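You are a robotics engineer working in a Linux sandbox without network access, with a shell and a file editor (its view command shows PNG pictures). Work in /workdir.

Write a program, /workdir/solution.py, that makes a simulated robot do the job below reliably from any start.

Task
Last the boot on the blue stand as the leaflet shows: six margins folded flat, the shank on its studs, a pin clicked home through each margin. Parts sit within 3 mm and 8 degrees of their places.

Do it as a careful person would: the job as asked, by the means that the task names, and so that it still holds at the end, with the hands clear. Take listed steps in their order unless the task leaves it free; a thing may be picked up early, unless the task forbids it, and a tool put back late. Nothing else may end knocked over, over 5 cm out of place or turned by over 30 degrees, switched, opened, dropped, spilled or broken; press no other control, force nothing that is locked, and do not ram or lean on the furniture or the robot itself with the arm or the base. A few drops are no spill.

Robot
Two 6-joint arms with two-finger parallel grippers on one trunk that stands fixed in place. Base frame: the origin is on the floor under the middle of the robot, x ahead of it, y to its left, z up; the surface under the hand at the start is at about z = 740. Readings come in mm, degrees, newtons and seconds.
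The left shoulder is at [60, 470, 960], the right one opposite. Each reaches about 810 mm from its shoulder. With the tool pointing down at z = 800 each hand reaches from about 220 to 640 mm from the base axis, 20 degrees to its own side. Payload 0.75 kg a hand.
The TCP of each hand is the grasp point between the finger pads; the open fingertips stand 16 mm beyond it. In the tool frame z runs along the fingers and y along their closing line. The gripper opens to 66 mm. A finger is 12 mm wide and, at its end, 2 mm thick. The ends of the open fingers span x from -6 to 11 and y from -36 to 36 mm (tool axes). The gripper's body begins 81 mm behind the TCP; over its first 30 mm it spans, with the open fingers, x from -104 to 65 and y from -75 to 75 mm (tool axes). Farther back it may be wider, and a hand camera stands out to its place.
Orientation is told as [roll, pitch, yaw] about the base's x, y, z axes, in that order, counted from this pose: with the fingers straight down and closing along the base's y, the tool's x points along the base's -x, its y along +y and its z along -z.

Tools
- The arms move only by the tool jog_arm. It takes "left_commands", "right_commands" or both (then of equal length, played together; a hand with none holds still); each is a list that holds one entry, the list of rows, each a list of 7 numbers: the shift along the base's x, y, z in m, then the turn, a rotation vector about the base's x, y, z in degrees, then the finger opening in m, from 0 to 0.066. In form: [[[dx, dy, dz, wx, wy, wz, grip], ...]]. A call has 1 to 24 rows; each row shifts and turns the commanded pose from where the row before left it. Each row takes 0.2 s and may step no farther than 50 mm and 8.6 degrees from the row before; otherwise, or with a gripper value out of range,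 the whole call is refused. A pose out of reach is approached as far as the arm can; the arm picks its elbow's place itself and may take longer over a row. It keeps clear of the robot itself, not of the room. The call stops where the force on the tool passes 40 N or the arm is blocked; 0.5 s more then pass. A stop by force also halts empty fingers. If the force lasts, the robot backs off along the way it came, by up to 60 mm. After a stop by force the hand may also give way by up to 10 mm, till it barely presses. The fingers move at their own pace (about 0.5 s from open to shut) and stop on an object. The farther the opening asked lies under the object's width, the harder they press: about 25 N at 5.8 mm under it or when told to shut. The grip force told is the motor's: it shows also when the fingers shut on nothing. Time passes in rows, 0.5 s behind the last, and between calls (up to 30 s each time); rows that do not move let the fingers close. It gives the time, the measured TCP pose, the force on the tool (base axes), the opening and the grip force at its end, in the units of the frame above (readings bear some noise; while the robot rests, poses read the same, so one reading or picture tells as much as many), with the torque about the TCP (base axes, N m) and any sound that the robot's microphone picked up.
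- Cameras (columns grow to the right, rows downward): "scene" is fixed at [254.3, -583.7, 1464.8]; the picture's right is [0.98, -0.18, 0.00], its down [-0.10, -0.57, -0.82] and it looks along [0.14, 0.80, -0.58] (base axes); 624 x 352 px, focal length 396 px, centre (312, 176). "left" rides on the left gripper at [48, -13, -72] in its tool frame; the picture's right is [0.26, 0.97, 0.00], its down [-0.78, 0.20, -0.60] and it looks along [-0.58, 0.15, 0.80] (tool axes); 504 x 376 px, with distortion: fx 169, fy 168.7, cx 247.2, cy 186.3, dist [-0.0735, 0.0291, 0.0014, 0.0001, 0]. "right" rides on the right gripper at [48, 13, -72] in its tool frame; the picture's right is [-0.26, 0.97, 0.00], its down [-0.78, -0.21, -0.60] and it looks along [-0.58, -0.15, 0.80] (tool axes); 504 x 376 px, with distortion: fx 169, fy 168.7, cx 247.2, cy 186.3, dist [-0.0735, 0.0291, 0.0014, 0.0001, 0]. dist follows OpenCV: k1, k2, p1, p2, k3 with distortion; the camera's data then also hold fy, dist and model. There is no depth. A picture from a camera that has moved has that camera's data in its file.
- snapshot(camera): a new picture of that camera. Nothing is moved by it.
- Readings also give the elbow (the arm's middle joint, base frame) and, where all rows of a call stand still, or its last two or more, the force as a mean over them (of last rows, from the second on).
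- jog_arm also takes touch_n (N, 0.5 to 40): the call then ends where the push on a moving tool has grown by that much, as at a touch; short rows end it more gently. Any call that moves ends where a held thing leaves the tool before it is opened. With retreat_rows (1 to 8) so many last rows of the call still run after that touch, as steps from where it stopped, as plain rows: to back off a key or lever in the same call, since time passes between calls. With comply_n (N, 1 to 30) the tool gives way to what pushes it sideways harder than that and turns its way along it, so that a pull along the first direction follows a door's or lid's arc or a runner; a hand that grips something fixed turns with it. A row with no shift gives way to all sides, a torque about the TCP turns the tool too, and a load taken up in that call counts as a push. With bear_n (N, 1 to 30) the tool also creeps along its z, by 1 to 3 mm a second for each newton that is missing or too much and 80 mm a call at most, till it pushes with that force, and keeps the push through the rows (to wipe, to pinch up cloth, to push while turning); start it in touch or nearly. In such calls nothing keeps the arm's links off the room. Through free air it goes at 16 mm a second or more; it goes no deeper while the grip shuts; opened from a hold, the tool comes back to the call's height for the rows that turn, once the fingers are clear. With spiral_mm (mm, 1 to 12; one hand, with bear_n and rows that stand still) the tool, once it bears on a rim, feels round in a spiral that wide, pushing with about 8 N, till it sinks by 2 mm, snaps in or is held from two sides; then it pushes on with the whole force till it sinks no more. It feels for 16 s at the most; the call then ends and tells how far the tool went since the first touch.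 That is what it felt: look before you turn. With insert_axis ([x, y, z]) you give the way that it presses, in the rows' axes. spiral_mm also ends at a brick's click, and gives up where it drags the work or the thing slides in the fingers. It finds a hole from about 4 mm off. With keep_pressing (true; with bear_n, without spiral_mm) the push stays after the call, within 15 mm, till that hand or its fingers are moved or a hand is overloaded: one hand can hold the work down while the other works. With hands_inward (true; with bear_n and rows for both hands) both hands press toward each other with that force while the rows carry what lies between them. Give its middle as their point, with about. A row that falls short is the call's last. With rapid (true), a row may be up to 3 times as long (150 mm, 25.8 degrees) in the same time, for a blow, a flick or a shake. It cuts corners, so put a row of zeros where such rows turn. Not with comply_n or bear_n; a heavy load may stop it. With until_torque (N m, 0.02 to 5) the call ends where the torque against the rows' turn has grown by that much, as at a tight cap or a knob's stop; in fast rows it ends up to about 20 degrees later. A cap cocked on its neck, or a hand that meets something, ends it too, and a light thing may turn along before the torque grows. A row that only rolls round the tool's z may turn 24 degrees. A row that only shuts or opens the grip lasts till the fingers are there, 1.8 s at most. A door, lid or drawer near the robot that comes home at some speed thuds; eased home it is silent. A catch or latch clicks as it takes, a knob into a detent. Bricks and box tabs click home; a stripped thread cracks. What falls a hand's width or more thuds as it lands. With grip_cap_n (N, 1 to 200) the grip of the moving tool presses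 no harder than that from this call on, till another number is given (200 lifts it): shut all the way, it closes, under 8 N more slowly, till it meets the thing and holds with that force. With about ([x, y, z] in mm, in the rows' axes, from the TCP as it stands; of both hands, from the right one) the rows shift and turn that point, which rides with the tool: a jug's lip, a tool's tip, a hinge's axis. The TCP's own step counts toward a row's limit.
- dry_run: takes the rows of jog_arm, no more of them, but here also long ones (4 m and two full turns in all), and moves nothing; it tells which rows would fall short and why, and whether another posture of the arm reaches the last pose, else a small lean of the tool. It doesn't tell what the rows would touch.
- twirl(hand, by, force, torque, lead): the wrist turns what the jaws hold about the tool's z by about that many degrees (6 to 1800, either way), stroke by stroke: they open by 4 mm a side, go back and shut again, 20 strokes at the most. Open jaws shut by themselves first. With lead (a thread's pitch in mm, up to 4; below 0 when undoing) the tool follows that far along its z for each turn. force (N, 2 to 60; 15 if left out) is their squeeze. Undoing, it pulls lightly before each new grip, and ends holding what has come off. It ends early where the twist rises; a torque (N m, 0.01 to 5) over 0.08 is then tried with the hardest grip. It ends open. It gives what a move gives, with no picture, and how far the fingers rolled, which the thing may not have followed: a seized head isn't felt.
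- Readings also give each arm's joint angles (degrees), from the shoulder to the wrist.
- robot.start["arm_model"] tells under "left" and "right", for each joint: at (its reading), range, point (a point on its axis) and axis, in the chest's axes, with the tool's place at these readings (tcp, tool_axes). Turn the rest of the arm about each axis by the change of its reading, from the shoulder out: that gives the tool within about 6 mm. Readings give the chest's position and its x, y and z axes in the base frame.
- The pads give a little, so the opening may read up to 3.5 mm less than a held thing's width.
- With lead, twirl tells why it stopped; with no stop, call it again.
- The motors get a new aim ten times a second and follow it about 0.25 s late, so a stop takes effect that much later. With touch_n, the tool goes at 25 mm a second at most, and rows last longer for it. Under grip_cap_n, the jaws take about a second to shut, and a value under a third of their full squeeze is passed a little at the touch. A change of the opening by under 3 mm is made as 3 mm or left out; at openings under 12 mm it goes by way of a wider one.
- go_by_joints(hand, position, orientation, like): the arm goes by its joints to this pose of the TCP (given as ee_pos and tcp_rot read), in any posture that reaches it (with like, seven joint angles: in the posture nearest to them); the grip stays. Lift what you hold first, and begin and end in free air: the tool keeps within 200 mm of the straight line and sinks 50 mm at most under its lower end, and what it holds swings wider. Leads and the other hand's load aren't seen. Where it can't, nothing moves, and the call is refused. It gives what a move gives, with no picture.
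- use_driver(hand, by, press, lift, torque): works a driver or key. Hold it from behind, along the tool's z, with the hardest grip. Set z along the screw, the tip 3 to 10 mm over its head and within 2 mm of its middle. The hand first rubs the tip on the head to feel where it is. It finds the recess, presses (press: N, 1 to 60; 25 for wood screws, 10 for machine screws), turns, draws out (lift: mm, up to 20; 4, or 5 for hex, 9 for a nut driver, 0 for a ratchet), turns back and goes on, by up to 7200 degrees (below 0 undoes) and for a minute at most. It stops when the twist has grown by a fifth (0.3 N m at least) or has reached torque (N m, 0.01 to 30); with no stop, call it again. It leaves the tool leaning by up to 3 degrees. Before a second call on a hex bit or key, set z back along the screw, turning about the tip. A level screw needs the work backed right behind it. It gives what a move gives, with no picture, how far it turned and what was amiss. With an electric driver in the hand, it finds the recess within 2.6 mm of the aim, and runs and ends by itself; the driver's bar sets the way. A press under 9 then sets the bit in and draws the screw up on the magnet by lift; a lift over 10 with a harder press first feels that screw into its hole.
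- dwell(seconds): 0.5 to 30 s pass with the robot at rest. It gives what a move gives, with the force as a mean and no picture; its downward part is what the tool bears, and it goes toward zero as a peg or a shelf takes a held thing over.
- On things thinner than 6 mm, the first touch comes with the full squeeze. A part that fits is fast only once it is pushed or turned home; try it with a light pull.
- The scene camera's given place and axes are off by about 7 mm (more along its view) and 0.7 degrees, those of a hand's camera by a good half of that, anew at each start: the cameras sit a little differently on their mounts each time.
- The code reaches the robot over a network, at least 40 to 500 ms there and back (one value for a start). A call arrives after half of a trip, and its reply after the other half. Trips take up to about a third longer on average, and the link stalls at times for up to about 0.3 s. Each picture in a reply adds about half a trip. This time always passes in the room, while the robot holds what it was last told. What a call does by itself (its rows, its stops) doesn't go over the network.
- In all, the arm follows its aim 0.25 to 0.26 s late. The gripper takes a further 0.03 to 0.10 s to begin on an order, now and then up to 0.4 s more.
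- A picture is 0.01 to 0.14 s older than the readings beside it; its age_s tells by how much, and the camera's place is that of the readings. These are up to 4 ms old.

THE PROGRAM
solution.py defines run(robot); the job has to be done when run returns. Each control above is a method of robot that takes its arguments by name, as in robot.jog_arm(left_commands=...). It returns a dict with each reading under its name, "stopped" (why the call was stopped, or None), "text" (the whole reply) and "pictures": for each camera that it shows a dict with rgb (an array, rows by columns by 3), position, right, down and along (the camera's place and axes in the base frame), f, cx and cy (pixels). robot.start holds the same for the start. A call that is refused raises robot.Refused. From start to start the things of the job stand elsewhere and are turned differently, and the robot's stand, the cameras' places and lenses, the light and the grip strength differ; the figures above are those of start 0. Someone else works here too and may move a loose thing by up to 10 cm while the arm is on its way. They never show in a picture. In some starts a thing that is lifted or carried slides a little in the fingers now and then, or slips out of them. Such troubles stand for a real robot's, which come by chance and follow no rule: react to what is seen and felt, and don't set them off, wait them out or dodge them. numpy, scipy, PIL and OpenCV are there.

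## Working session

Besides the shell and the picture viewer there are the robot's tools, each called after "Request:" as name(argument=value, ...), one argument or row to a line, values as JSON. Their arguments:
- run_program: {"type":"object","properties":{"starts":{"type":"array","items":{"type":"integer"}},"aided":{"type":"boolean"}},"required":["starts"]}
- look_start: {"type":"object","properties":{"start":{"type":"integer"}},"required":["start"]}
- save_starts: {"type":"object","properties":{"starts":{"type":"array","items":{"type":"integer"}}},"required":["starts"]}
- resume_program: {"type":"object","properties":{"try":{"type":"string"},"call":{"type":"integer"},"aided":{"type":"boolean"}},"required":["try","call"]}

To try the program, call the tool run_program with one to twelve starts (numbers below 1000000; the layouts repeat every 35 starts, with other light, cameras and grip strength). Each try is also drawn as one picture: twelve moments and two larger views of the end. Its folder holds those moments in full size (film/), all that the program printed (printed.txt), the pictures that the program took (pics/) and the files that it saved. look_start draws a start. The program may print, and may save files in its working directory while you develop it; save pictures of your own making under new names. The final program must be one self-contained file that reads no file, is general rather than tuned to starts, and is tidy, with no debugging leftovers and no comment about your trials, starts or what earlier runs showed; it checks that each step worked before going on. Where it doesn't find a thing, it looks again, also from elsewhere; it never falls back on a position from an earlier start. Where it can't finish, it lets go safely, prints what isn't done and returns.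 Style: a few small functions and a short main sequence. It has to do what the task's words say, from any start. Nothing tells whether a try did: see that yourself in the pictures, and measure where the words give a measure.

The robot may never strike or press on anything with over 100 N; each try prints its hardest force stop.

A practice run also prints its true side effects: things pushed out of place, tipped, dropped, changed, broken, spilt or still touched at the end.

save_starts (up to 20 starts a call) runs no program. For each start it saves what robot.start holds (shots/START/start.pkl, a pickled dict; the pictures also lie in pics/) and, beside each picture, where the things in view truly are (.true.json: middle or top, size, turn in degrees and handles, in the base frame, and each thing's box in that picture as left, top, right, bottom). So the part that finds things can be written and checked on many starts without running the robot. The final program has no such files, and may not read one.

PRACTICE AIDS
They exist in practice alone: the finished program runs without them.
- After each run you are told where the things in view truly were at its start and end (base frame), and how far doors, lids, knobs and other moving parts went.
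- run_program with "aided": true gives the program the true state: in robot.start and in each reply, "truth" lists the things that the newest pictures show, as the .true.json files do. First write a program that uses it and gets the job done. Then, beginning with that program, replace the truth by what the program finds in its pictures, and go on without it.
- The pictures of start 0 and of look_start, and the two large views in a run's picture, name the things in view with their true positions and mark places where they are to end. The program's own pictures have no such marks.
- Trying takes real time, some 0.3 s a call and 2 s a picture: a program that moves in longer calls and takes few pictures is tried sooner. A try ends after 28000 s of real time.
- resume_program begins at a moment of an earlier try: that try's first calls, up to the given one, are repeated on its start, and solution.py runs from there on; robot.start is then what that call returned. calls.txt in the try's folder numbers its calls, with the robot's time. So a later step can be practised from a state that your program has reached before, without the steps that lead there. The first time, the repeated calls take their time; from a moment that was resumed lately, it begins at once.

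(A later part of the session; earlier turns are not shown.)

```bash
cd /workdir && ls && wc -l src/*.py solution.py && cat mk.sh && cat src/t3.py && cat src/t2.py
```

```text
dev
mk.sh
mont.py
pics
runs
shots
solution.py
src
src_v1
src_v2
src_v3
start0
tab.py
up.py
v
    38 src/dbg.py
  1485 src/lib.py
   290 src/p1_arm.py
   174 src/p2_room.py
   179 src/p3_see.py
   134 src/p4_cal.py
   190 src/p5_find.py
   303 src/p6_handle.py
   215 src/p7_job.py
    15 src/t1.py
    68 src/t2.py
    21 src/t3.py
  1612 solution.py
  4724 total
#!/bin/sh
cd /workdir && cat src/p[0-9]*.py > src/lib.py && cat src/lib.py src/dbg.py "$@" > solution.py && python -c "import ast;ast.parse(open('solution.py').read())"
_rise = Arm.rise
def rise(s, height=30):
    if s.held and s.kind.name == 'shank' and s.side == 'right':
        end = max(s.held(SHANK.ends), key=lambda p: p[2]); note('stroke ended', s.tool(end).round(1), 'q', s.q.round(1))
    _rise(s, height)
    if s.held and s.kind.name == 'shank' and s.side == 'right':
        s.robot.snapshot(camera='left'); T = STATE['truth']; s.snap(); T = (T or []) + (STATE['truth'] or [])
        note(vk(), {(t['name'][-5:], tuple(t['centre']), t['yaw'], t['tilt']) for t in T if ('lasting pin' in t['name'] and t['centre'][0] > 500 and t['centre'][1] > -70) or 'shank' in t['name'] or 'block' in t['name']}, 'est', ps(s.tool * s.held))
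Arm.rise = rise
_ch = cheapest
def cheapest(o, t):
    r = _ch(o, t)
    if 'rake' in t: note('plan', t, '%.1f' % r[0], att(r[1]), r[1].at.round(), r[2:])
    return r
def main(robot):
    room = Room(robot)
    persist(prepare, room, attempts=3)
    note('stranded', stranded_pins(room))
    persist(rake_in, room, attempts=4)
    free_hands(room); note('DONE')
run = guard(main)
def traced(name, show):
    f = globals()[name]
    @functools.wraps(f)
    def g(*a, **k):
        try: r = f(*a, **k)
        except Trouble as e:
            if not hasattr(e, 'told'): note('  TROUBLE in', name, e)
            e.told = 1; raise
        t = show(r, *a, **k)
        if t is not None: note(name, t)
        return r
    globals()[name] = g; return g
def ps(p): return '%s y%.0f e%.0f' % (p.at.round(1), bearing(p.axes[:, 0]), np.arcsin(np.clip(p.axes[2, 0], -1, 1)) / RAD)
def truth(word, at):
    T = [t for t in STATE['truth'] or [] if word in t['name']]
    if not T: return ''
    t = min(T, key=lambda t: norm(t['centre'] - at)); return 'TRUE %s y%s t%s' % (t['centre'], t['yaw'], t['tilt'])
def att(t): return 'h%.0f t%.0f' % (bearing(np.cross(t.axes[:, 1], UP)), np.arcsin(np.clip(-t.axes[2, 0], -1, 1)) / RAD)
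def vk(): return 'v%d' % (len(LOG['views']) - 1)
traced('calibrate', lambda r, room: '%s %s boot %s' % (room.left.error, room.right.error, ps(room.boot)))
traced('survey', lambda r, room, views: '%s shank %s pins %s' % (vk(), ps(room.shank), np.array(room.pins).round().tolist()))
traced('fold', lambda r, room, k: None if r else '%d NOT LOW' % k)
traced('covered', lambda r, room, v, k: None if r else '%d NOT COVERED' % k)
traced('fold_side', lambda r, room, m: '%s %s' % (vk(), [t['now'] for t in STATE['truth'] or [] if 'now' in t]))
traced('fit_pin', lambda r, blobs, at: None if r[1] < 0.7 else 'miss %.2f %s' % (r[1], ps(r[0])))
_bs = best_shank
def best_shank(views, *a, **k):
    r = _bs(views, *a, **k); note('  best_shank', len(views), '%.2f' % r[0], ps(r[1])); return r
_sh = shaft
def shaft(v, p): r = _sh(v, p); STATE.setdefault('sh', []).append(round(float(r), 2)); return r
def pop(k): return STATE.pop(k, None)
traced('locate_pin', lambda r, room, at: '%s %s shaft %s %s' % (vk(), ps(r), pop('sh'), truth('lasting pin', r.at)))
traced('locate_shank', lambda r, room, s: '%s %s %s' % (vk(), ps(r), truth('shank', r.at)))
traced('spot_pin', lambda r, v, p, ax: '%s by %s %s' % (vk(), ((r.at - p.at) @ p.axes).round(1), '' if not v.arm.held else 'at %s %s' % (r(np.array([6., 0, 0])).round(1), truth('lasting pin', r.at))))
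traced('spot_shank', lambda r, v, p, ax: '%s by %s' % (vk(), ((r.at - p.at) @ p.axes).round(1)))
PIN = PIN._replace(spot=spot_pin); SHANK = SHANK._replace(spot=spot_shank, locate=locate_shank)
traced('take', lambda r, arm, room, kind, part, tool: 'NOT HELD %s %s' % (arm.side, att(tool)) if not r else '%s %s w%.1f held %s a%.0f %s' % (arm.side, att(tool), arm.width, arm.held.at.round(1), lean(arm.held), truth(kind.name.replace('pin', 'lasting pin'), arm.tool.at)))
traced('lay_down', lambda r, arm, room: '%s %s %s' % (arm.side, att(arm.tool), ps(r)))
traced('cheapest', lambda r, o, t: None if r[0] < 12 else 'cost %.1f (%s)' % (r[0], t))
traced('press_on', lambda r, room, at, f: ' '.join('%d:%.1f' % (f, y - at[2]) for f, y in pop('pr') or []))
traced('studs_show', lambda r, room, v: 'v%d %s' % (v.k, r))
traced('shank_sinks', lambda r, arm, p, z: '%s %.1f at %s' % (r, arm.tool(p)[2] - z, (arm.tool(p) - ROOM[0].boot(SEAT))[:2].round(1)))
_press, _touch = Arm.press, Arm.touch
def press(s, force, point, ahead=0.5): _press(s, force, point, ahead); STATE.setdefault('pr', []).append((round(float(-force[2])), s.tool(point)[2]))
def touch(s, point, force=6.):
    pop('pr'); r = _touch(s, point, force); note('  touch', s.side, [round(float(z), 1) for _, z in pop('pr')]); return r
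Arm.press, Arm.touch = press, touch
_ps = pin_sinks
def pin_sinks(arm, p, z):
    pop('pr'); h = ROOM[0].boot(DOTS[next_hole(ROOM[0])]); a = arm.tool(p) - h; r = _ps(arm, p, z)
    note('pin_sinks', r, att(arm.tool), 'from', a[:2].round(1), 'to', (arm.tool(p) - h)[:2].round(1), ' '.join('%d:%.1f' % (f, y - z) for f, y in pop('pr'))); return r
for n in ('set_pin', 'set_shank', 'look_round', 'free_hands'): traced(n, lambda *a, **k: None)
ROOM = []
_room = Room.__init__
def room_init(s, robot): _room(s, robot); ROOM.append(s)
Room.__init__ = room_init
_tri = triangulate
def triangulate(views):
    r = _tri(views)
    if len(ROOM[0].pinned) == 6: note('final', np.array([ROOM[0].boot.inverse()(p) for p in r if p[2] > 900]).round(1).tolist())
    return r
_run = run
def main(robot):
    _run(robot); room = ROOM[0]; LOG['boot'] = tuple(room.boot)
    note('DONE' if len(room.pinned) == 6 else 'NOT DONE')
run = guard(main)
traced('hold_block', lambda r, arm, room, pin: '%s %s at %s F %s' % (arm.side, att(arm.tool), arm.tool(TIP).round(1), STATE['force']))
traced('pull_out', lambda r, arm, room, pin: '%s %s' % (ps(r), ' '.join('%d:%.1f' % (-f, y - pin.at[2]) for f, y in pop('pr') or [])))
```

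```bash
cd /workdir && cat src/p1_arm.py src/p2_room.py
```

```text
"""Last the boot: fold six margins, set the shank on its studs, click six pins home.

Lengths are in mm, angles in degrees, forces in N. The arms first calibrate themselves with
their hand cameras; everything is then looked at again just before it is touched.
"""
from collections import namedtuple
from copy import copy
from heapq import heappop, heappush
from itertools import combinations, product

import cv2
import numpy as np
from scipy import linalg, ndimage, optimize

RAD = np.pi / 180
ORIGIN, UP = np.zeros(3), np.array([0, 0, 1.])
TABLE, RAILS, SOLE = 740., 762., 916.      # heights of the table, of the shank on its rails and of the insole


class Trouble(Exception):
    """A step did not come off."""


# ---------------------------------------------------------------- geometry

def rx(a):
    c, s = np.cos(a * RAD), np.sin(a * RAD)
    return np.array([[1, 0, 0], [0, c, -s], [0, s, c]])


def ry(a):
    c, s = np.cos(a * RAD), np.sin(a * RAD)
    return np.array([[c, 0, s], [0, 1, 0], [-s, 0, c]])


def rz(a):
    c, s = np.cos(a * RAD), np.sin(a * RAD)
    return np.array([[c, -s, 0], [s, c, 0], [0, 0, 1]])


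def turn(vector):
    return cv2.Rodrigues(np.asarray(vector, float) * RAD)[0]


def rotvec(R):
    return cv2.Rodrigues(R)[0].ravel() / RAD


def norm(v):
    return np.linalg.norm(v, axis=-1)


def unit(v):
    return np.asarray(v, float) / norm(v)[..., None]


def bearing(v):
    return np.arctan2(v[1], v[0]) / RAD


def attitude(heading, tilt):
    """Tool axes with a level closing line; tilt > 0 leans the fingertips ahead, camera side low."""
    return rz(heading) @ ry(-tilt) @ np.diag([-1., 1., -1.])


class Pose(namedtuple('Pose', 'at axes')):
    """A place and three axes (the columns). A part's first axis runs along it, a pin's to its point."""

    def __call__(self, local):
        return self.at + np.asarray(local, float) @ self.axes.T

    def __mul__(self, other):
        return Pose(self(other.at), self.axes @ other.axes)

    def inverse(self):
        return Pose(-self.at @ self.axes, self.axes.T)

    def moved(self, shift):
        return Pose(self.at + shift, self.axes)


# ---------------------------------------------------------------- the arms

SHOULDER = {'left': np.array([60, 470, 960.]), 'right': np.array([60, -470, 960.])}
UPPER, BEND, FORE, HAND = 305.94, 11.31, 300., 199.8
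FLANGE = np.array([[0, 0, 1.], [0, 1, 0], [-1, 0, 0]])
LOW, HIGH = np.array([[-170, -100, 8, -160, 8, -168.], [170, 70, 150, 160, 120, 168.]])
SOFT = np.array([0.5, 0.26, 0.15, 1., 0.3, 1.])      # degrees that each joint gives per N m
TIP = np.array([3.4, 0, 16.])                        # middle of the fingers' ends, tool frame
TIP_EDGE = np.array([4.9, 0, 0])                     # from there to a fingertip's corner


def chain(shoulder, q):
    """The tool's pose, and a point and the direction of each joint's axis."""
    waist = rz(q[0])
    forearm = waist @ ry(q[1] + q[2] - 90)
    rolled = forearm @ rx(q[3])
    axes = rolled @ ry(q[4]) @ rx(q[5]) @ FLANGE
    elbow = shoulder + UPPER * (waist @ ry(q[1] + BEND))[:, 2]
    wrist = elbow + FORE * forearm[:, 0]
    return (Pose(wrist + HAND * axes[:, 2], axes), np.array([shoulder, shoulder, elbow, wrist, wrist, wrist]),
            np.array([UP, waist[:, 1], waist[:, 1], forearm[:, 0], rolled[:, 1], axes[:, 2]]))


def jacobian(q, point=(0, 0, 0)):
    tool, places, axes = chain(ORIGIN, q)
    return np.vstack([np.cross(axes, tool(point) - places).T * RAD, axes.T])


def joints_for(shoulder, tool):
    """Joint angles for a tool pose; None if it is out of reach."""
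    w = tool([0, 0, -HAND]) - shoulder
    d = norm(w)
    if not 120 < d < UPPER + FORE - 6:
        return None
    waist = bearing(w)
    upper = (np.arctan2(norm(w[:2]), w[2]) - np.arccos((UPPER**2 + d**2 - FORE**2) / (2 * UPPER * d))) / RAD - BEND
    elbow = np.arccos((d**2 - UPPER**2 - FORE**2) / (2 * UPPER * FORE)) / RAD + BEND
    M = (rz(waist) @ ry(upper + elbow - 90)).T @ tool.axes @ FLANGE.T
    q = np.array([waist, upper, elbow, bearing([-M[2, 0], M[1, 0]]),
                  np.arccos(np.clip(M[0, 0], -1, 1)) / RAD, bearing([M[0, 2], M[0, 1]])])
    return q if (q > LOW).all() and (q < HIGH).all() else None


def slack(q):
    """How far each joint's aim lies from where it rests, and its play in friction to either side."""
    tool, places, _ = chain(ORIGIN, q)
    load = 9.81e-3 * norm((0.74 * places[2] + 1.21 * places[3] + 76 * tool.axes[:, 2])[:2])
    return (np.array([0, -0.05 - 0.13 * load, -0.1, 0, 0, 0]),
            np.array([0.13, 0.5 + 0.08 * load, 0.45, 0.17, 0.24, 0.13]))


def corner(tool):
    """The lower corner of the fingers' ends, tool frame."""
    return TIP - np.sign(tool.axes[2, 0]) * TIP_EDGE


def placed(point, at, axes):
    """The tool pose with these axes that has this point of the tool at that place."""
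    return Pose(at - axes @ point, axes)


class Arm:
    """One arm. `error` is its calibration: joint offsets, the camera's shift and turn, the shoulder's shift."""

    def __init__(self, robot, side):
        self.robot, self.side = robot, side
        self.error, self.opening, self.way = np.zeros(15), 66., np.zeros(6)
        self.kind, self.held = None, None        # what it carries, and that part's pose in the tool frame
        self.clicks, self.greys = 0, []          # the clicks heard, the middle colours of its pictures
        self.read(robot.start)
        self.aim = self.raw + slack(self.raw)[0]
        picture = robot.start['pictures'][side]
        U, _, V = np.linalg.svd(np.array([picture['right'], picture['down'], picture['along']]).T)
        self.mount = Pose(np.array([48.4, -12.6 if side == 'left' else 12.6, -72.4]), self.tool.axes.T @ U @ V)

    @property
    def q(self):
        return self.raw + self.error[:6]

    @property
    def shoulder(self):
        return SHOULDER[self.side] + self.error[12:]

    @property
    def tool(self):
        return chain(self.shoulder, self.q)[0]

    def read(self, reply):
        side = self.side
        q = np.delete(reply[side + '_joint angles'], 2) * ([-1, 1, 1, -1, 1, -1] if side == 'left' else 1)
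        tool, J = chain(SHOULDER[side], q)[0], jacobian(q)
        roll, pitch, yaw = reply[side + '_tcp_rot']
        axes = rz(yaw) @ ry(pitch) @ rx(roll) @ attitude(0, 0)
        miss = np.r_[reply[side + '_ee_pos'] - tool.at, rotvec(axes @ tool.axes.T)]
        self.raw = q + np.linalg.solve(J.T @ J + np.eye(6), J.T @ miss)
        self.width = reply[side + '_gripper_width']
        text = reply.get('text', '')
        self.stopped, self.clicked = reply.get('stopped') or 'out of reach' in text, 'heard: snap' in text
        self.clicks += self.clicked

    def send(self, aims, hold=0):
        """Lead the motors through these joint aims, then stand still for some rows."""
        rows, last = [], chain(ORIGIN, self.aim)[0]
        for aim in aims:
            tool = chain(ORIGIN, aim)[0]
            shift, spin = tool.at - last.at, rotvec(tool.axes @ last.axes.T)
            n = int(max(norm(shift) / 48, norm(spin) / 8.3)) + 1
            rows += [[*map(float, shift / n / 1000), *map(float, spin / n), self.opening / 1000]] * n
            last, self.aim = tool, aim
        rows += [[0.] * 6 + [self.opening / 1000]] * hold
        for first in range(0, len(rows), 24):
            self.read(self.robot.jog_arm(**{self.side + '_commands': [rows[first:first + 24]]}))
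            if self.stopped:
                self.aim = self.raw.copy()
                return

    def follow(self, path, hold=0, touching=False):
        """Go through these joint angles, aiming ahead of each joint by its sag and friction."""
        before, reached, aim, aims = self.q, self.q, self.aim, []
        for q in path:
            sag, play = slack(q)
            moves = np.abs(q - reached) > 0.05
            self.way = np.where(moves, np.sign(q - reached), self.way)
            reached = np.where(moves, q, reached)
            aim = np.where(moves, q - self.error[:6] + sag + self.way * play, aim)
            aims.append(aim)
        self.send(aims, hold)
        if not touching and not self.stopped:
            sag, play = slack(self.q)
            lead = self.aim - self.raw - sag
            usual = np.where(np.abs(self.q - before) > 0.15, self.way * play, lead.clip(-play, play))
            self.aim = self.aim - 0.7 * (lead - usual)

    def joints(self, tool):
        q = joints_for(self.shoulder, tool)
        if q is None:
            raise Trouble('the %s arm does not reach that far' % self.side)
        return q

    def glide(self, goal, step=6., touching=False):
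        """Go to a tool pose along a straight line. A stretched arm's friction may stop it on the way."""
        for _ in range(3):
            start = self.tool.at
            n = int(norm(goal.at - start) / step) + 1
            self.follow([self.joints(Pose(start + (goal.at - start) * k / n, goal.axes)) for k in range(1, n + 1)],
                        touching=touching)
            if touching or not self.stopped:
                return
        raise Trouble('the %s hand is held up' % self.side)

    def nudge(self, point, at, touching=False):
        """Bring a point of the tool a few mm on, sparing the stiff joints a change of direction."""
        J, miss = jacobian(self.q, point)[:3], at - self.tool(point)
        ease = np.array([1, 0.15, 0.5, 1.5, 2, 0.3])
        for _ in range(2):
            step = ease * (J.T @ np.linalg.solve(J @ np.diag(ease) @ J.T + 0.02 * np.eye(3), miss))
            ease = ease * np.where(step * self.way < 0, [0.6, 0.05, 0.2, 0.7, 0.6, 1], 1)
        self.follow([self.q + step], touching=touching)

    def settle(self, goal, point=TIP, within=0.5):
        """Bring a point of the tool to where it is in the goal pose, in free air. Asks less with each try."""
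        q, stops = self.joints(goal), 0
        for count in range(10):
            miss, askew = norm(goal(point) - self.tool(point)), norm(rotvec(goal.axes @ self.tool.axes.T))
            if miss > 4 or askew > 1.6:
                self.follow([q])
            elif miss > within + 0.025 * count ** 2:
                self.nudge(point, goal(point))
            else:
                return
            stops += bool(self.stopped)
            if stops > 1:
                raise Trouble('the %s hand is held up' % self.side)

    def press(self, force, point, ahead=0.5):
        """Push with a point of the tool, and go on by `ahead` if what it touches gives way."""
        J = jacobian(self.q, point)
        sag, play = slack(self.q)
        step = np.linalg.solve(J.T @ J + 1e-3 * np.eye(6), J[:3].T @ unit(force))
        self.way = np.sign(step)
        aim = self.raw + sag + (step / 0.03).clip(-1, 1) * play + step * ahead + SOFT * (J[:3].T @ force) / RAD / 1000
        self.send([(self.aim + aim) / 2, aim], hold=1)

    def touch(self, point, force=6.):
        """Let a point of the tool sink till it rests on something. Gives its height there."""
        for _ in range(6):
            height = self.tool(point)[2]
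            self.press(-force * UP, point, ahead=1.)
            if height - self.tool(point)[2] < 0.4:
                break
        return self.tool(point)[2]

    def relax(self):
        self.send([self.raw + slack(self.raw)[0]], hold=1)

    def rise(self, height=30):
        """Ease off and go straight up."""
        self.relax()
        self.glide(self.tool.moved(height * UP), step=min(12, height / 2))

    def grip(self, opening):
        if opening != self.opening:
            self.opening = float(opening)
            self.send([], hold=3)

    def snap(self):
        return View(self, self.robot.snapshot(camera=self.side)['pictures'][self.side])


# ---------------------------------------------------------------- keeping clear of things

# Balls that cover the gripper: x, y, z in the tool frame, radius, and the gap to keep.
HAND_BALLS = np.array([[-78, 0, -112, 30, 12], [-95, 0, -135, 32, 12], [-45, 0, -125, 28, 12], [0, 50, -100, 26, 12],
                       [0, -50, -100, 26, 12], [0, 0, -105, 35, 12], [46, 0, -88, 21, 12], [0, 0, -150, 35, 15]])
FINGER_BALLS = np.array([[0.8, 1, 13, 2.2, 1.5], [6, 1, 13, 2.2, 1.5], [3, 3, 4, 5, 2], [2, 8, -12, 10, 4],
                         [0, 15, -40, 18, 8], [0, 20, -68, 23, 10]])
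# Boxes: low corner, high corner, rounding. The boot, its stand and the neighbouring workplaces are told from
# the middle of the sole, toe to -y; the pin block from the middle of the shank on its rails, x along the shank.
STAND_BOXES = [([-46, -135, -66], [46, 112, 1], 20), ([-40, -10, -176], [40, 115, -40], 25),
               ([-9, -101, -176], [9, -83, -50], 9), ([-48, -150, -186], [48, 120, -167], 0),
               ([-150, -1000, -186], [150, -462, -160], 0), ([-35, -880, -186], [35, -660, -40], 0),
               ([-250, 270, -186], [300, 800, -100], 0)]
UPRIGHT_BOX = ([-42, -80, -10], [42, 80, 24], 4)
BLOCK_BOXES = [([-52, -120, -32], [52, -48, -2], 0), ([-52, -48, -32], [52, 30, -16], 0),
               ([-35, -27, -22], [-27, 27, -2], 0), ([27, -27, -22], [35, 27, -2], 0)]
# The robot's own platform, its mast and the feet of its arms, in the base frame.
BODY_BOXES = [([-400, -700, 765], [186, 700, 842], 0), ([-200, -70, 800], [70, 70, 1600], 20),
              ([-30, 380, 700], [150, 560, 1030], 80), ([-30, -560, 700], [150, -380, 1030], 80)]
PIN_BOX = ([-9, -9, -7], [9, 9, 7], 6)


class Room:
    """The two arms and what is known of the table."""

    def __init__(self, robot):
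        self.left, self.right = self.arms = Arm(robot, 'left'), Arm(robot, 'right')
        self.boot, self.block, self.shank = None, None, None
        self.pins, self.pinned = [], []      # the loose pins' places, the numbers of the holes that have a pin
        self.folded, self.seated = False, False
        self.rounds = 0                      # how often the table was surveyed anew
        self.tried, self.mishaps = [], []    # places where a pin was gone for, tool poses at which a grip went wrong

    def other(self, arm):
        return self.right if arm is self.left else self.left

    def obstacles(self, but=None, arm=None):
        """A function that tells how far points are from all things except the pin at `but`, and from this arm."""
        boxes = [(Pose(ORIGIN, np.eye(3)), box) for box in BODY_BOXES]
        boxes += [(self.boot, box) for box in STAND_BOXES + [UPRIGHT_BOX] * (not self.folded)] if self.boot else []
        boxes += [(self.block, box) for box in BLOCK_BOXES] if self.block else []
        pins = self.pins + [self.boot(DOTS[k] + 17 * UP) for k in self.pinned]
        boxes += [(Pose(pin, np.eye(3)), PIN_BOX) for pin in pins if but is None or norm(pin - but) > 14]
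        if arm:
            middles, radii, wanted = balls(arm, arm.q, arm.width)
            boxes += [(Pose(at, np.eye(3)), ([-r] * 3, [r] * 3, r)) for at, r in zip(middles, radii + 2 * wanted)]
        foot = max([self.boot.at[0] + 115] + [pin[0] + 45 for pin in self.pins]) if self.boot else 560
        middle = np.array([pose(np.add(low, high) / 2) for pose, (low, high, _) in boxes])
        axes = np.array([pose.axes for pose, _ in boxes])
        half = np.array([[np.subtract(high, low) / 2 - rounding] for _, (low, high, rounding) in boxes])
        rounding = np.array([box[2:] for _, box in boxes])

        def distance(points):
            height = points[:, 2] - TABLE
            leaflet = np.maximum(0.86 * (foot - points[:, 0]) + 0.51 * height, height - 270)
            out = np.abs((points - middle[:, None]) @ axes) - half
            to_boxes = norm(np.maximum(out, 0)) + np.minimum(out.max(2), 0) - rounding
            return np.vstack([height, leaflet, to_boxes]).min(0)
        return distance

    def overhang(self, point):
        """How far a point is too near the table's front edge for a thing that may fall."""
        return max(0., self.boot.at[0] - 165 - point[0])


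def balls(arm, q, opening):
    """Middles, radii and wanted gaps of the balls that cover hand and forearm."""
    tool, places, _ = chain(arm.shoulder, q)
    finger = FINGER_BALLS + [0, opening / 2, 0, 0, 0]
    table = np.vstack([finger, finger * [1, -1, 1, 1, 1], HAND_BALLS])
    forearm = np.linspace(places[3], places[2], 7)
    return np.vstack([tool(table[:, :3]), forearm]), np.r_[table[:, 3], [33] * 7], np.r_[table[:, 4], [15] * 7]


def stretch(arm, tool):
    return norm(tool([0, 0, -HAND]) - arm.shoulder)


def strain(arm, tool, distance, opening, margin=0.):
    """How awkward a tool pose is: stretched, near a joint's end or near an obstacle. inf if impossible."""
    q = joints_for(arm.shoulder, tool)
    if q is None:
        return np.inf
    middles, radii, wanted = balls(arm, q, opening)
    gaps = distance(middles) - radii
    if gaps.min() < margin - 3:
        return np.inf
    return ((max(0, stretch(arm, tool) - 520) / 25) ** 2 + (max(0, 30 - q[4]) / 8) ** 2 + (max(0, abs(q[3]) - 100) / 15) ** 2
            + ((np.maximum(0, 8 - np.minimum(q - LOW, HIGH - q)) / 3) ** 2).sum()
            + 4 * (np.maximum(0, 1 - (gaps - margin) / wanted) ** 2).sum())


def cheapest(options, trouble):
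    """The option with the lowest cost, which is its first entry."""
    best = min(options, key=lambda option: option[0], default=[np.inf])
    if best[0] == np.inf:
        raise Trouble(trouble)
    return best


def lifted(arm, q):
    """Postures over and round this one, drawn in as far as is needed, to pass things by."""
    tool = chain(arm.shoulder, q)[0]
    inward = unit((arm.shoulder - tool.at) * [1, 1, 0])
    found = [np.r_[q[0], -15, 95, q[3:]], np.r_[q[0], -15, 95, 0, 90, q[5]]]
    for rise, pull, aside in ((50, 0, 0), (110, 0, 0), (190, 0, 0), (20, 70, 0), (120, 90, 0), (240, 60, 0), (40, 0, 40), (40, 0, -40)):
        options = (tool.moved([pull + more, aside, rise] @ np.array([inward, np.cross(UP, inward), UP])) for more in (0, 12, 25, 50, 90))
        found += [joints_for(arm.shoulder, pose) for pose in options if stretch(arm, pose) < max(565, stretch(arm, tool))][:1]
    return [q for q in found if q is not None]


def steps(a, b):
    """Joint angles from a to b, a row's worth apart."""
    start, end = chain(ORIGIN, a)[0], chain(ORIGIN, b)[0]
    n = int(max(np.abs(b - a).max() / 6, norm(end.at - start.at) / 28, norm(rotvec(end.axes @ start.axes.T)) / 6)) + 1
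    return list(np.linspace(a, b, n + 1)[1:])


def route(arm, room, goal):
    """The cheapest clear way to these joint angles, by way of other postures where that is better."""
    distance = room.obstacles(arm=room.other(arm))
    stops = [arm.q, goal] + lifted(arm, arm.q) + lifted(arm, goal)

    def gap(q):
        middles, radii, _ = balls(arm, q, max(arm.width, arm.opening))
        load = distance((chain(arm.shoulder, q)[0] * arm.held)(arm.kind.ends)).min() - 3 if arm.held else np.inf
        return min((distance(middles) - radii).min(), load)
    least = min(5, gap(arm.q) - 3, gap(goal) - 3)

    def risk(path):
        gaps = np.array([gap(q) for q in path])
        overhang = sum(room.overhang(chain(arm.shoulder, q)[0].at) for q in path) if arm.held else 0
        return np.inf if gaps.min() < least else ((np.maximum(0, 30 - gaps) / 5) ** 2).sum() + overhang / 10
    queue, done = [(0, 0, False, (0, 0))], set()
    while queue:
        guess, cost, checked, way = heappop(queue)
        if way[-1] in done or cost == np.inf:
            continue
        if not checked:
            more = risk(steps(stops[way[-2]], stops[way[-1]]))
            heappush(queue, (guess + more, cost + more, True, way))
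        elif way[-1] == 1:
            path = [q for i, j in zip(way[1:], way[2:]) for q in steps(stops[i], stops[j])]
            before = path[-2] if len(path) > 1 else arm.q
            return path[:-1] + [before + (goal - before) * part for part in (0.55, 0.87, 1)]
        else:
            done.add(way[-1])
            for k in set(range(len(stops))) - done:
                further = cost + len(steps(stops[way[-1]], stops[k])) + 3
                heappush(queue, (further + len(steps(stops[k], goal)), further, False, way + (k,)))
    raise Trouble('the %s arm finds no clear way' % arm.side)


def drive(arm, room, tool):
    goal = arm.joints(tool)
    for _ in range(4):
        arm.follow(route(arm, room, goal), hold=1)
        if not arm.stopped and norm(arm.tool.at - tool.at) < 15:
            return
    raise Trouble('the %s arm is held up on its way' % arm.side)


def park(arm, room):
    home = Pose(arm.shoulder + [230, 0, 90], attitude(0, 0))
    if norm(arm.tool.at - home.at) > 40:
        drive(arm, room, home)


def travel(arm, room, tool):
    """Take the tool to a pose through free air, with the other arm out of the way."""
    park(room.other(arm), room)
    drive(arm, room, tool)
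```

```bash
cd /workdir && cat src/p3_see.py src/p4_cal.py
```

```text
# ---------------------------------------------------------------- seeing

SIGHT = np.array([-0.26, 0, 0.966])      # the middle of the camera's free view past the fingers, tool frame
# The insole's holes (near toe to heel, far toe to heel), the tack in its toe and its studs, told like the boot's boxes.
DOTS = np.array([[-29.1, -52.8, 0], [-23.8, 0.2, 0], [-19.7, 52.7, 0], [27.4, -52.9, 0], [24.1, 0.1, 0],
                 [20.5, 52.6, 0], [0.6, -91.4, -1], [0.23, -14.4, 3], [0.45, 52.6, 3]])


class View:
    """A hand camera's picture, scaled so that the table is a middle grey. Its place follows the arm's calibration."""

    def __init__(self, arm, picture):
        self.arm, self.raw, rgb = arm, arm.raw.copy(), np.asarray(picture['rgb'], np.float32)
        arm.greys.append(np.median(rgb[:len(rgb) // 2], (0, 1)))
        self.rgb = np.float32(rgb * 115 / np.median(arm.greys, 0).clip(1))
        self.lens = np.array([[picture['f'], 0, picture['cx'] - 0.5],
                              [0, picture.get('fy', picture['f']), picture['cy'] - 0.5], [0, 0, 1]])
        self.dist = np.array(picture.get('dist', np.zeros(5)), float)

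    def camera(self, error=None):
        error, mount = self.arm.error if error is None else error, self.arm.mount
        tool = chain(SHOULDER[self.arm.side] + error[12:], self.raw + error[:6])[0]
        return tool * Pose(mount.at + error[6:9], mount.axes @ turn(error[9:12]))

    def rays(self, pixels):
        """Directions in the camera's frame, scaled to a depth of 1."""
        seen = (np.reshape(pixels, (-1, 2)) - self.lens[:2, 2]) / np.diag(self.lens)[:2]
        flat = seen
        for _ in range(12):
            flat = flat + seen - self.distorted(flat)
        return np.c_[flat, np.ones(len(flat))]

    def distorted(self, flat):
        k1, k2, p1, p2, k3 = self.dist
        x, y = flat[..., 0], flat[..., 1]
        r = np.minimum(x * x + y * y, 4.5)
        gain = 1 + r * (k1 + r * (k2 + r * k3))
        return np.stack([x * gain + 2 * p1 * x * y + p2 * (r + 2 * x * x), y * gain + p1 * (r + 2 * y * y) + 2 * p2 * x * y], -1)

    def flat(self, points):
        local = self.camera().inverse()(points)
        return local[..., :2] / np.maximum(local[..., 2:], 1e-3)

    def pixels(self, points):
        return self.distorted(self.flat(points)) * np.diag(self.lens)[:2] + self.lens[:2, 2]

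    def colours(self, points):
        """The picture's colours at these places (rows by columns by 3); black outside it."""
        pixels = self.pixels(points).clip(-9, 9999).astype(np.float32)
        return cv2.remap(self.rgb, pixels[..., 0], pixels[..., 1], cv2.INTER_LINEAR)

    def on_level(self, rays, height):
        camera = self.camera()
        rays = rays @ camera.axes.T
        return camera.at + rays * ((height - camera.at[2]) / np.minimum(rays[:, 2:], -1e-3))


def level_grid(middle, half, cell):
    """Places on a level rectangle, rows along x."""
    x, y = (np.arange(-h, h + cell, cell) for h in half)
    return middle + np.stack(np.meshgrid(x, y, [0.], indexing='ij'), -1)[:, :, 0]


def dark_dots(view):
    """Rays to the small dark dots on white ground."""
    grey = view.rgb.mean(2)
    ground = cv2.morphologyEx(grey, cv2.MORPH_CLOSE, cv2.getStructuringElement(cv2.MORPH_ELLIPSE, (9, 9)))
    darkest = (grey == cv2.erode(grey, np.ones((5, 5)))) & (grey < 0.86 * ground) & (ground > 120)
    found = []
    for row, column in np.argwhere(darkest[7:-7, 7:-7]):
        patch = grey[row:row + 15, column:column + 15]
        shade = 0.4 * patch[7, 7] + 0.6 * ground[row + 7, column + 7] - patch
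        labels, _ = ndimage.label(shade > 0, np.ones((3, 3)))
        dot = labels == labels[7, 7]
        if dot.sum() == dot[1:-1, 1:-1].sum():
            found.append(np.add(ndimage.center_of_mass(shade * dot), [row, column])[::-1])
    return view.rays(found)


Blob = namedtuple('Blob', 'view ray size outline')


def redness(colours):
    red, green, blue = np.moveaxis(colours, -1, 0)
    return np.minimum(red - green, red - 2 * green + blue)


def red_blobs(view):
    """The whole red patches: the ray to the middle, the solid angle and the outline at a depth of 1."""
    chroma = redness(view.rgb)
    labels, _ = ndimage.label(ndimage.binary_dilation(cv2.blur(chroma / (view.rgb[..., 0] + 20), (2, 2)) > 0.3))
    found = []
    for k, box in enumerate(ndimage.find_objects(labels), 1):
        if any(s.start < 2 or s.stop > n - 2 or s.stop - s.start > 130 for s, n in zip(box, labels.shape)):
            continue
        box = tuple(slice(s.start - 2, s.stop + 2) for s in box)
        patch = chroma[box] * ndimage.binary_dilation(labels[box] == k)
        cover = patch / np.maximum(cv2.dilate(patch, np.ones((5, 5))), 0.3 * patch.max() + 1)
        mask = cv2.resize(cover, None, fx=6, fy=6, interpolation=cv2.INTER_LINEAR) > 0.5
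        contours = cv2.findContours(mask.astype(np.uint8), cv2.RETR_EXTERNAL, cv2.CHAIN_APPROX_SIMPLE)[0]
        if mask.sum() < 36 * 5:
            continue
        hull = cv2.convexHull(max(contours, key=cv2.contourArea))[:, 0]
        outline = view.rays((hull + 0.5) / 6 - 0.5 + [box[1].start, box[0].start])[:, :2]
        m = cv2.moments((outline * 100).astype(np.float32))
        if m['m00'] > 0:
            ray = np.array([m['m10'] / m['m00'] / 100, m['m01'] / m['m00'] / 100, 1])
            found.append(Blob(view, ray, m['m00'] / 1e4 / norm(ray) ** 3, outline))
    return found


def pin_sized(blob, point):
    return 70 < blob.size * norm(point - blob.view.camera().at) ** 2 < 380


def triangulate(views):
    """The places of the pins that two or more of these pictures agree on, the surest first."""
    blobs = [blob for view in views for blob in red_blobs(view)]
    eyes = np.array([blob.view.camera().at for blob in blobs])
    rays = np.array([unit(blob.view.camera().axes @ blob.ray) for blob in blobs])

    def meeting(ids):
        across = np.eye(3) - rays[ids, :, None] * rays[ids, None]
        return np.linalg.solve(across.sum(0) + 1e-9 * np.eye(3), np.einsum('nij,nj->i', across, eyes[ids]))

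    def witnesses(point):
        miss = norm(np.cross(point - eyes, rays)) / (3 + 0.012 * norm(point - eyes))
        return [(k, miss[k]) for k in np.flatnonzero(miss < 1) if pin_sized(blobs[k], point)]
    options = []
    for i, j in combinations(range(len(blobs)), 2):
        if blobs[i].view is not blobs[j].view and rays[i] @ rays[j] < 0.99:
            point = meeting([i, j])
            if -8 < point[2] - TABLE < 40 or 0 < point[2] - SOLE < 25:
                seen = witnesses(point)
                options.append((sum(1.5 - miss for _, miss in seen) - abs(point[2] - TABLE - 6) / 400, [k for k, _ in seen]))
    pins, used = [], set()
    for _, ids in sorted(options, reverse=True):
        if len({blobs[k].view for k in ids}) >= 2 and not used & set(ids):
            used |= set(ids)
            point = meeting(ids)
            if all(norm(point - other) > 14 for other in pins):
                pins.append(point)
    return pins


def viewpoint(arm, room, target, far, prefer, margin=20.):
    """The cost and the pose of a clear place for the tool that shows the target from about that far."""
    distance, best = room.obstacles(but=target), (np.inf, None)
    for heading, tilt, farther in product(range(-180, 180, 20), range(-30, 61, 10), (1, 1.4, 2)):
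        tool = placed(arm.mount.at + far * farther * SIGHT, target, attitude(heading, tilt))
        cost = prefer(tool) + 8 * (farther - 1)
        if cost < best[0]:
            line = np.linspace(target, tool(arm.mount.at), 16)[3:]
            cost += strain(arm, tool, distance, 66, margin) + 3 * np.maximum(0, 1 - distance(line) / 12).sum()
            best = min(best, (cost, tool), key=lambda option: option[0])
    return best


def look(arm, room, target, far, prefer, margin=20.):
    _, tool = cheapest([viewpoint(arm, room, target, far, prefer, margin)], 'the %s camera gets no view' % arm.side)
    arm.opening = 66.
    travel(arm, room, tool)
    return arm.snap()


def held_like(heading, tilt):
    return lambda tool: (norm(rotvec(tool.axes @ attitude(heading, tilt).T)) / 14) ** 2


def from_above(target, earlier):
    """Prefer steep views that differ from the earlier ones."""
    sights = np.array([unit(target - view.camera().at) for view in earlier]).reshape(-1, 3)

    def prefer(tool):
        sight = tool.axes @ SIGHT
        return 12 * (1 + sight[2]) + 25 * (np.maximum(0, 0.7 - norm(sights - sight)) ** 2).sum()
    return prefer


# ---------------------------------------------------------------- calibration

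def pair_up(seen, mean, cov):
    """The likeliest pairs of seen and expected points, whose errors hang together by `cov`, and their log odds."""
    marks = np.arange(len(mean))

    def odds(mean, cov):
        own = cov.reshape(len(mean), 2, -1, 2)[marks, :, marks]
        miss = seen[:, None] - mean
        return -np.einsum('smi,mij,smj->sm', miss, np.linalg.inv(own), miss) / 2 - np.log(150 * np.sqrt(np.linalg.det(own)))

    def grown(i, j, mean, cov):
        total, pairs, gains = 0, [], odds(mean, cov)
        while not pairs or gains[i, j] > -2:
            total, pairs, own = total + gains[i, j], pairs + [(i, j)], slice(2 * j, 2 * j + 2)
            pull = cov[:, own] @ np.linalg.inv(cov[own, own])
            mean, cov = mean + (pull @ (seen[i] - mean[j])).reshape(-1, 2), cov - 0.9999 * pull @ cov[own]
            gains = odds(mean, cov)
            gains[[i for i, _ in pairs]] = gains[:, [j for _, j in pairs]] = -np.inf
            i, j = np.unravel_index(gains.argmax(), gains.shape)
        return total, pairs
    return max((grown(i, j, mean, cov) for i, j in np.argwhere(odds(mean, cov) > -8)), default=(0, []))


class Calibration:
    """Fits the arms' errors, the boot's pose and the pins' places to all that the cameras saw of them."""
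    SPREAD = [2.5, 1.5, 1.5, 2.5, 2.5, 2.5, 5, 5, 6, 0.5, 0.5, 0.5, 4, 4, 3]

    def __init__(self, room):
        self.room, self.sightings = room, []
        self.guess = self.x = np.r_[np.zeros(30), room.boot.at[:2], bearing(room.boot.axes[:, 0])]
        self.spread = np.r_[self.SPREAD, self.SPREAD, 20, 20, 5]
        self.cov = np.diag(self.spread ** 2)

    def add_pins(self, pins):
        for x, y, _ in pins:
            self.guess, self.x = np.r_[self.guess, x, y, TABLE + 6.2], np.r_[self.x, x, y, TABLE + 6.2]
            self.spread = np.r_[self.spread, 8, 8, 1]
            self.cov = linalg.block_diag(self.cov, np.diag([9, 9, 9]))

    def expected(self, x, view, ids):
        """Where marks lie from a camera, and how vague their directions are. The insole's dots count first, then the pins."""
        marks = np.vstack([Pose(np.r_[x[30:32], SOLE], rz(x[32]))(DOTS), x[33:].reshape(-1, 3)])
        local = view.camera(x[:15] if view.arm is self.room.left else x[15:30]).inverse()(marks[ids])
        return unit(local), 0.0012 + np.where(ids < 7, 0.05, 0.3) / norm(local)

    def misses(self, x):
        out = []
        for view, rays, ids in self.sightings:
            expected, vague = self.expected(x, view, ids)
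            out += list(((expected - rays) / vague[:, None]).ravel())
        return np.r_[(x - self.guess) / self.spread, out / (1 + np.square(out) / 4) ** 0.25]

    def sight(self, view, rays, ids, least):
        """Find these marks among a picture's rays and fit anew, if the log odds reach `least`. Gives how many were found."""
        expected, vague = self.expected(self.x, view, ids)
        slopes = optimize.approx_fprime(self.x, lambda x: self.expected(x, view, ids)[0][:, :2].ravel(), 1e-3)
        cov = 2 * slopes @ self.cov @ slopes.T + np.diag(np.repeat(vague + 0.003, 2) ** 2)
        odds, pairs = pair_up(unit(rays)[:, :2], expected[:, :2] + 9 * (expected[:, 2:] < 0), cov)
        if odds < least:
            return 0
        self.sightings.append((view, unit(rays)[[i for i, _ in pairs]], ids[[j for _, j in pairs]]))
        fit = optimize.least_squares(self.misses, self.x, x_scale=self.spread, max_nfev=14, ftol=1e-3)
        room, self.x, self.cov = self.room, fit.x, np.linalg.inv(fit.jac.T @ fit.jac)
        room.left.error, room.right.error = fit.x[:30].reshape(2, 15)
        room.boot, room.pins = Pose(np.r_[fit.x[30:32], SOLE], rz(fit.x[32])), list(fit.x[33:].reshape(-1, 3))
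        return len(pairs)

    def sight_dots(self, view):
        return self.sight(view, dark_dots(view), np.arange(len(DOTS)), 8)

    def sight_pins(self, view):
        rays = [blob.ray for blob in red_blobs(view) if pin_sized(blob, view.on_level(blob.ray[None], TABLE + 8)[0])]
        return self.sight(view, np.reshape(rays, (-1, 3)), len(DOTS) + np.arange(len(self.x) // 3 - 11), 2)


def find_boot(room):
    """Set the boot's rough pose from a picture of its white insole in the dark upper."""
    cells = level_grid(ORIGIN, (60, 150), 3.)
    for at, heading in (([420, 220, 1100], 0), ([400, 80, 1080], -25), ([470, 330, 1090], -10)):
        travel(room.left, room, Pose(np.array(at, float), attitude(heading, 15)))
        grid = level_grid(np.array([470, at[1] - 30, SOLE]), (190, 360), 3.)
        grey, best = room.left.snap().colours(grid).mean(2), (0,)
        for yaw in range(-24, 25, 6):
            x, y, _ = np.moveaxis(cells @ rz(yaw), 2, 0)
            oval = (np.abs(x) / (29 - 0.05 * y)) ** 3 + (np.abs(y + 8) / 107) ** 3
            pattern = np.where(oval < 1, 1., np.where(oval < 3, -1., -0.2)).astype(np.float32)
            _, score, _, (column, row) = cv2.minMaxLoc(cv2.matchTemplate(grey, pattern, cv2.TM_CCOEFF_NORMED))
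            best = max(best, (score, yaw, row, column))
        if best[0] > 0.5:
            room.boot = Pose(grid[best[2], best[3]] - cells[0, 0], rz(best[1]))
            return
    raise Trouble('the boot is not to be seen')


def calibrate_on_boot(room):
    """Find the boot and calibrate the left arm on its insole. Begins anew if the first pictures disagree."""
    holds = [(-50, 10), (0, 0), (-100, 20), (-140, -10), (-70, 40), (-20, -20), (50, -10), (40, 30), (10, 40),
             (-30, 30), (-90, 0), (20, 15), (-40, -10), (-110, 30)]
    for first in range(3):
        room.left.error, room.boot, good = np.zeros(15), None, 0
        find_boot(room)
        calibration = Calibration(room)
        for count, hold in enumerate(holds[first:] + holds[:first]):
            far, margin = (165, 35) if good < 4 else (140, 12)
            good += calibration.sight_dots(look(room.left, room, room.boot([0, -10, 0]), far, held_like(*hold), margin)) > 0
            if good == 10 or count - good > 3:
                break
        if good > 7:
            return calibration
    raise Trouble('the holes in the insole are not to be seen')


def calibrate(room):
    """Calibrate the left arm on the boot, then both arms on the pins. Gives wide pictures of the table."""
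    calibration = calibrate_on_boot(room)
    views = list(overviews(room.left, room))
    calibration.add_pins(loose_pins(room, views))
    if len(calibration.x) < 42:
        raise Trouble('too few pins are to be seen')
    for view in views:
        calibration.sight_pins(view)
    count = 0
    for view in overviews(room.right, room):
        count += calibration.sight_pins(view)
        views.append(view)
    near = sorted(room.pins, key=lambda pin: norm(pin - [330, -200, TABLE]))[:2]
    for pin, hold in zip(near * 3, ((90, 20), (130, -10), (40, 40), (20, -20), (-30, 25), (-50, -10))):
        count += calibration.sight_pins(look(room.right, room, pin, 130 if count > 8 else 200, held_like(*hold), 25))
    if count < 12:
        raise Trouble('the right camera finds too few pins to calibrate on')
    return views
```

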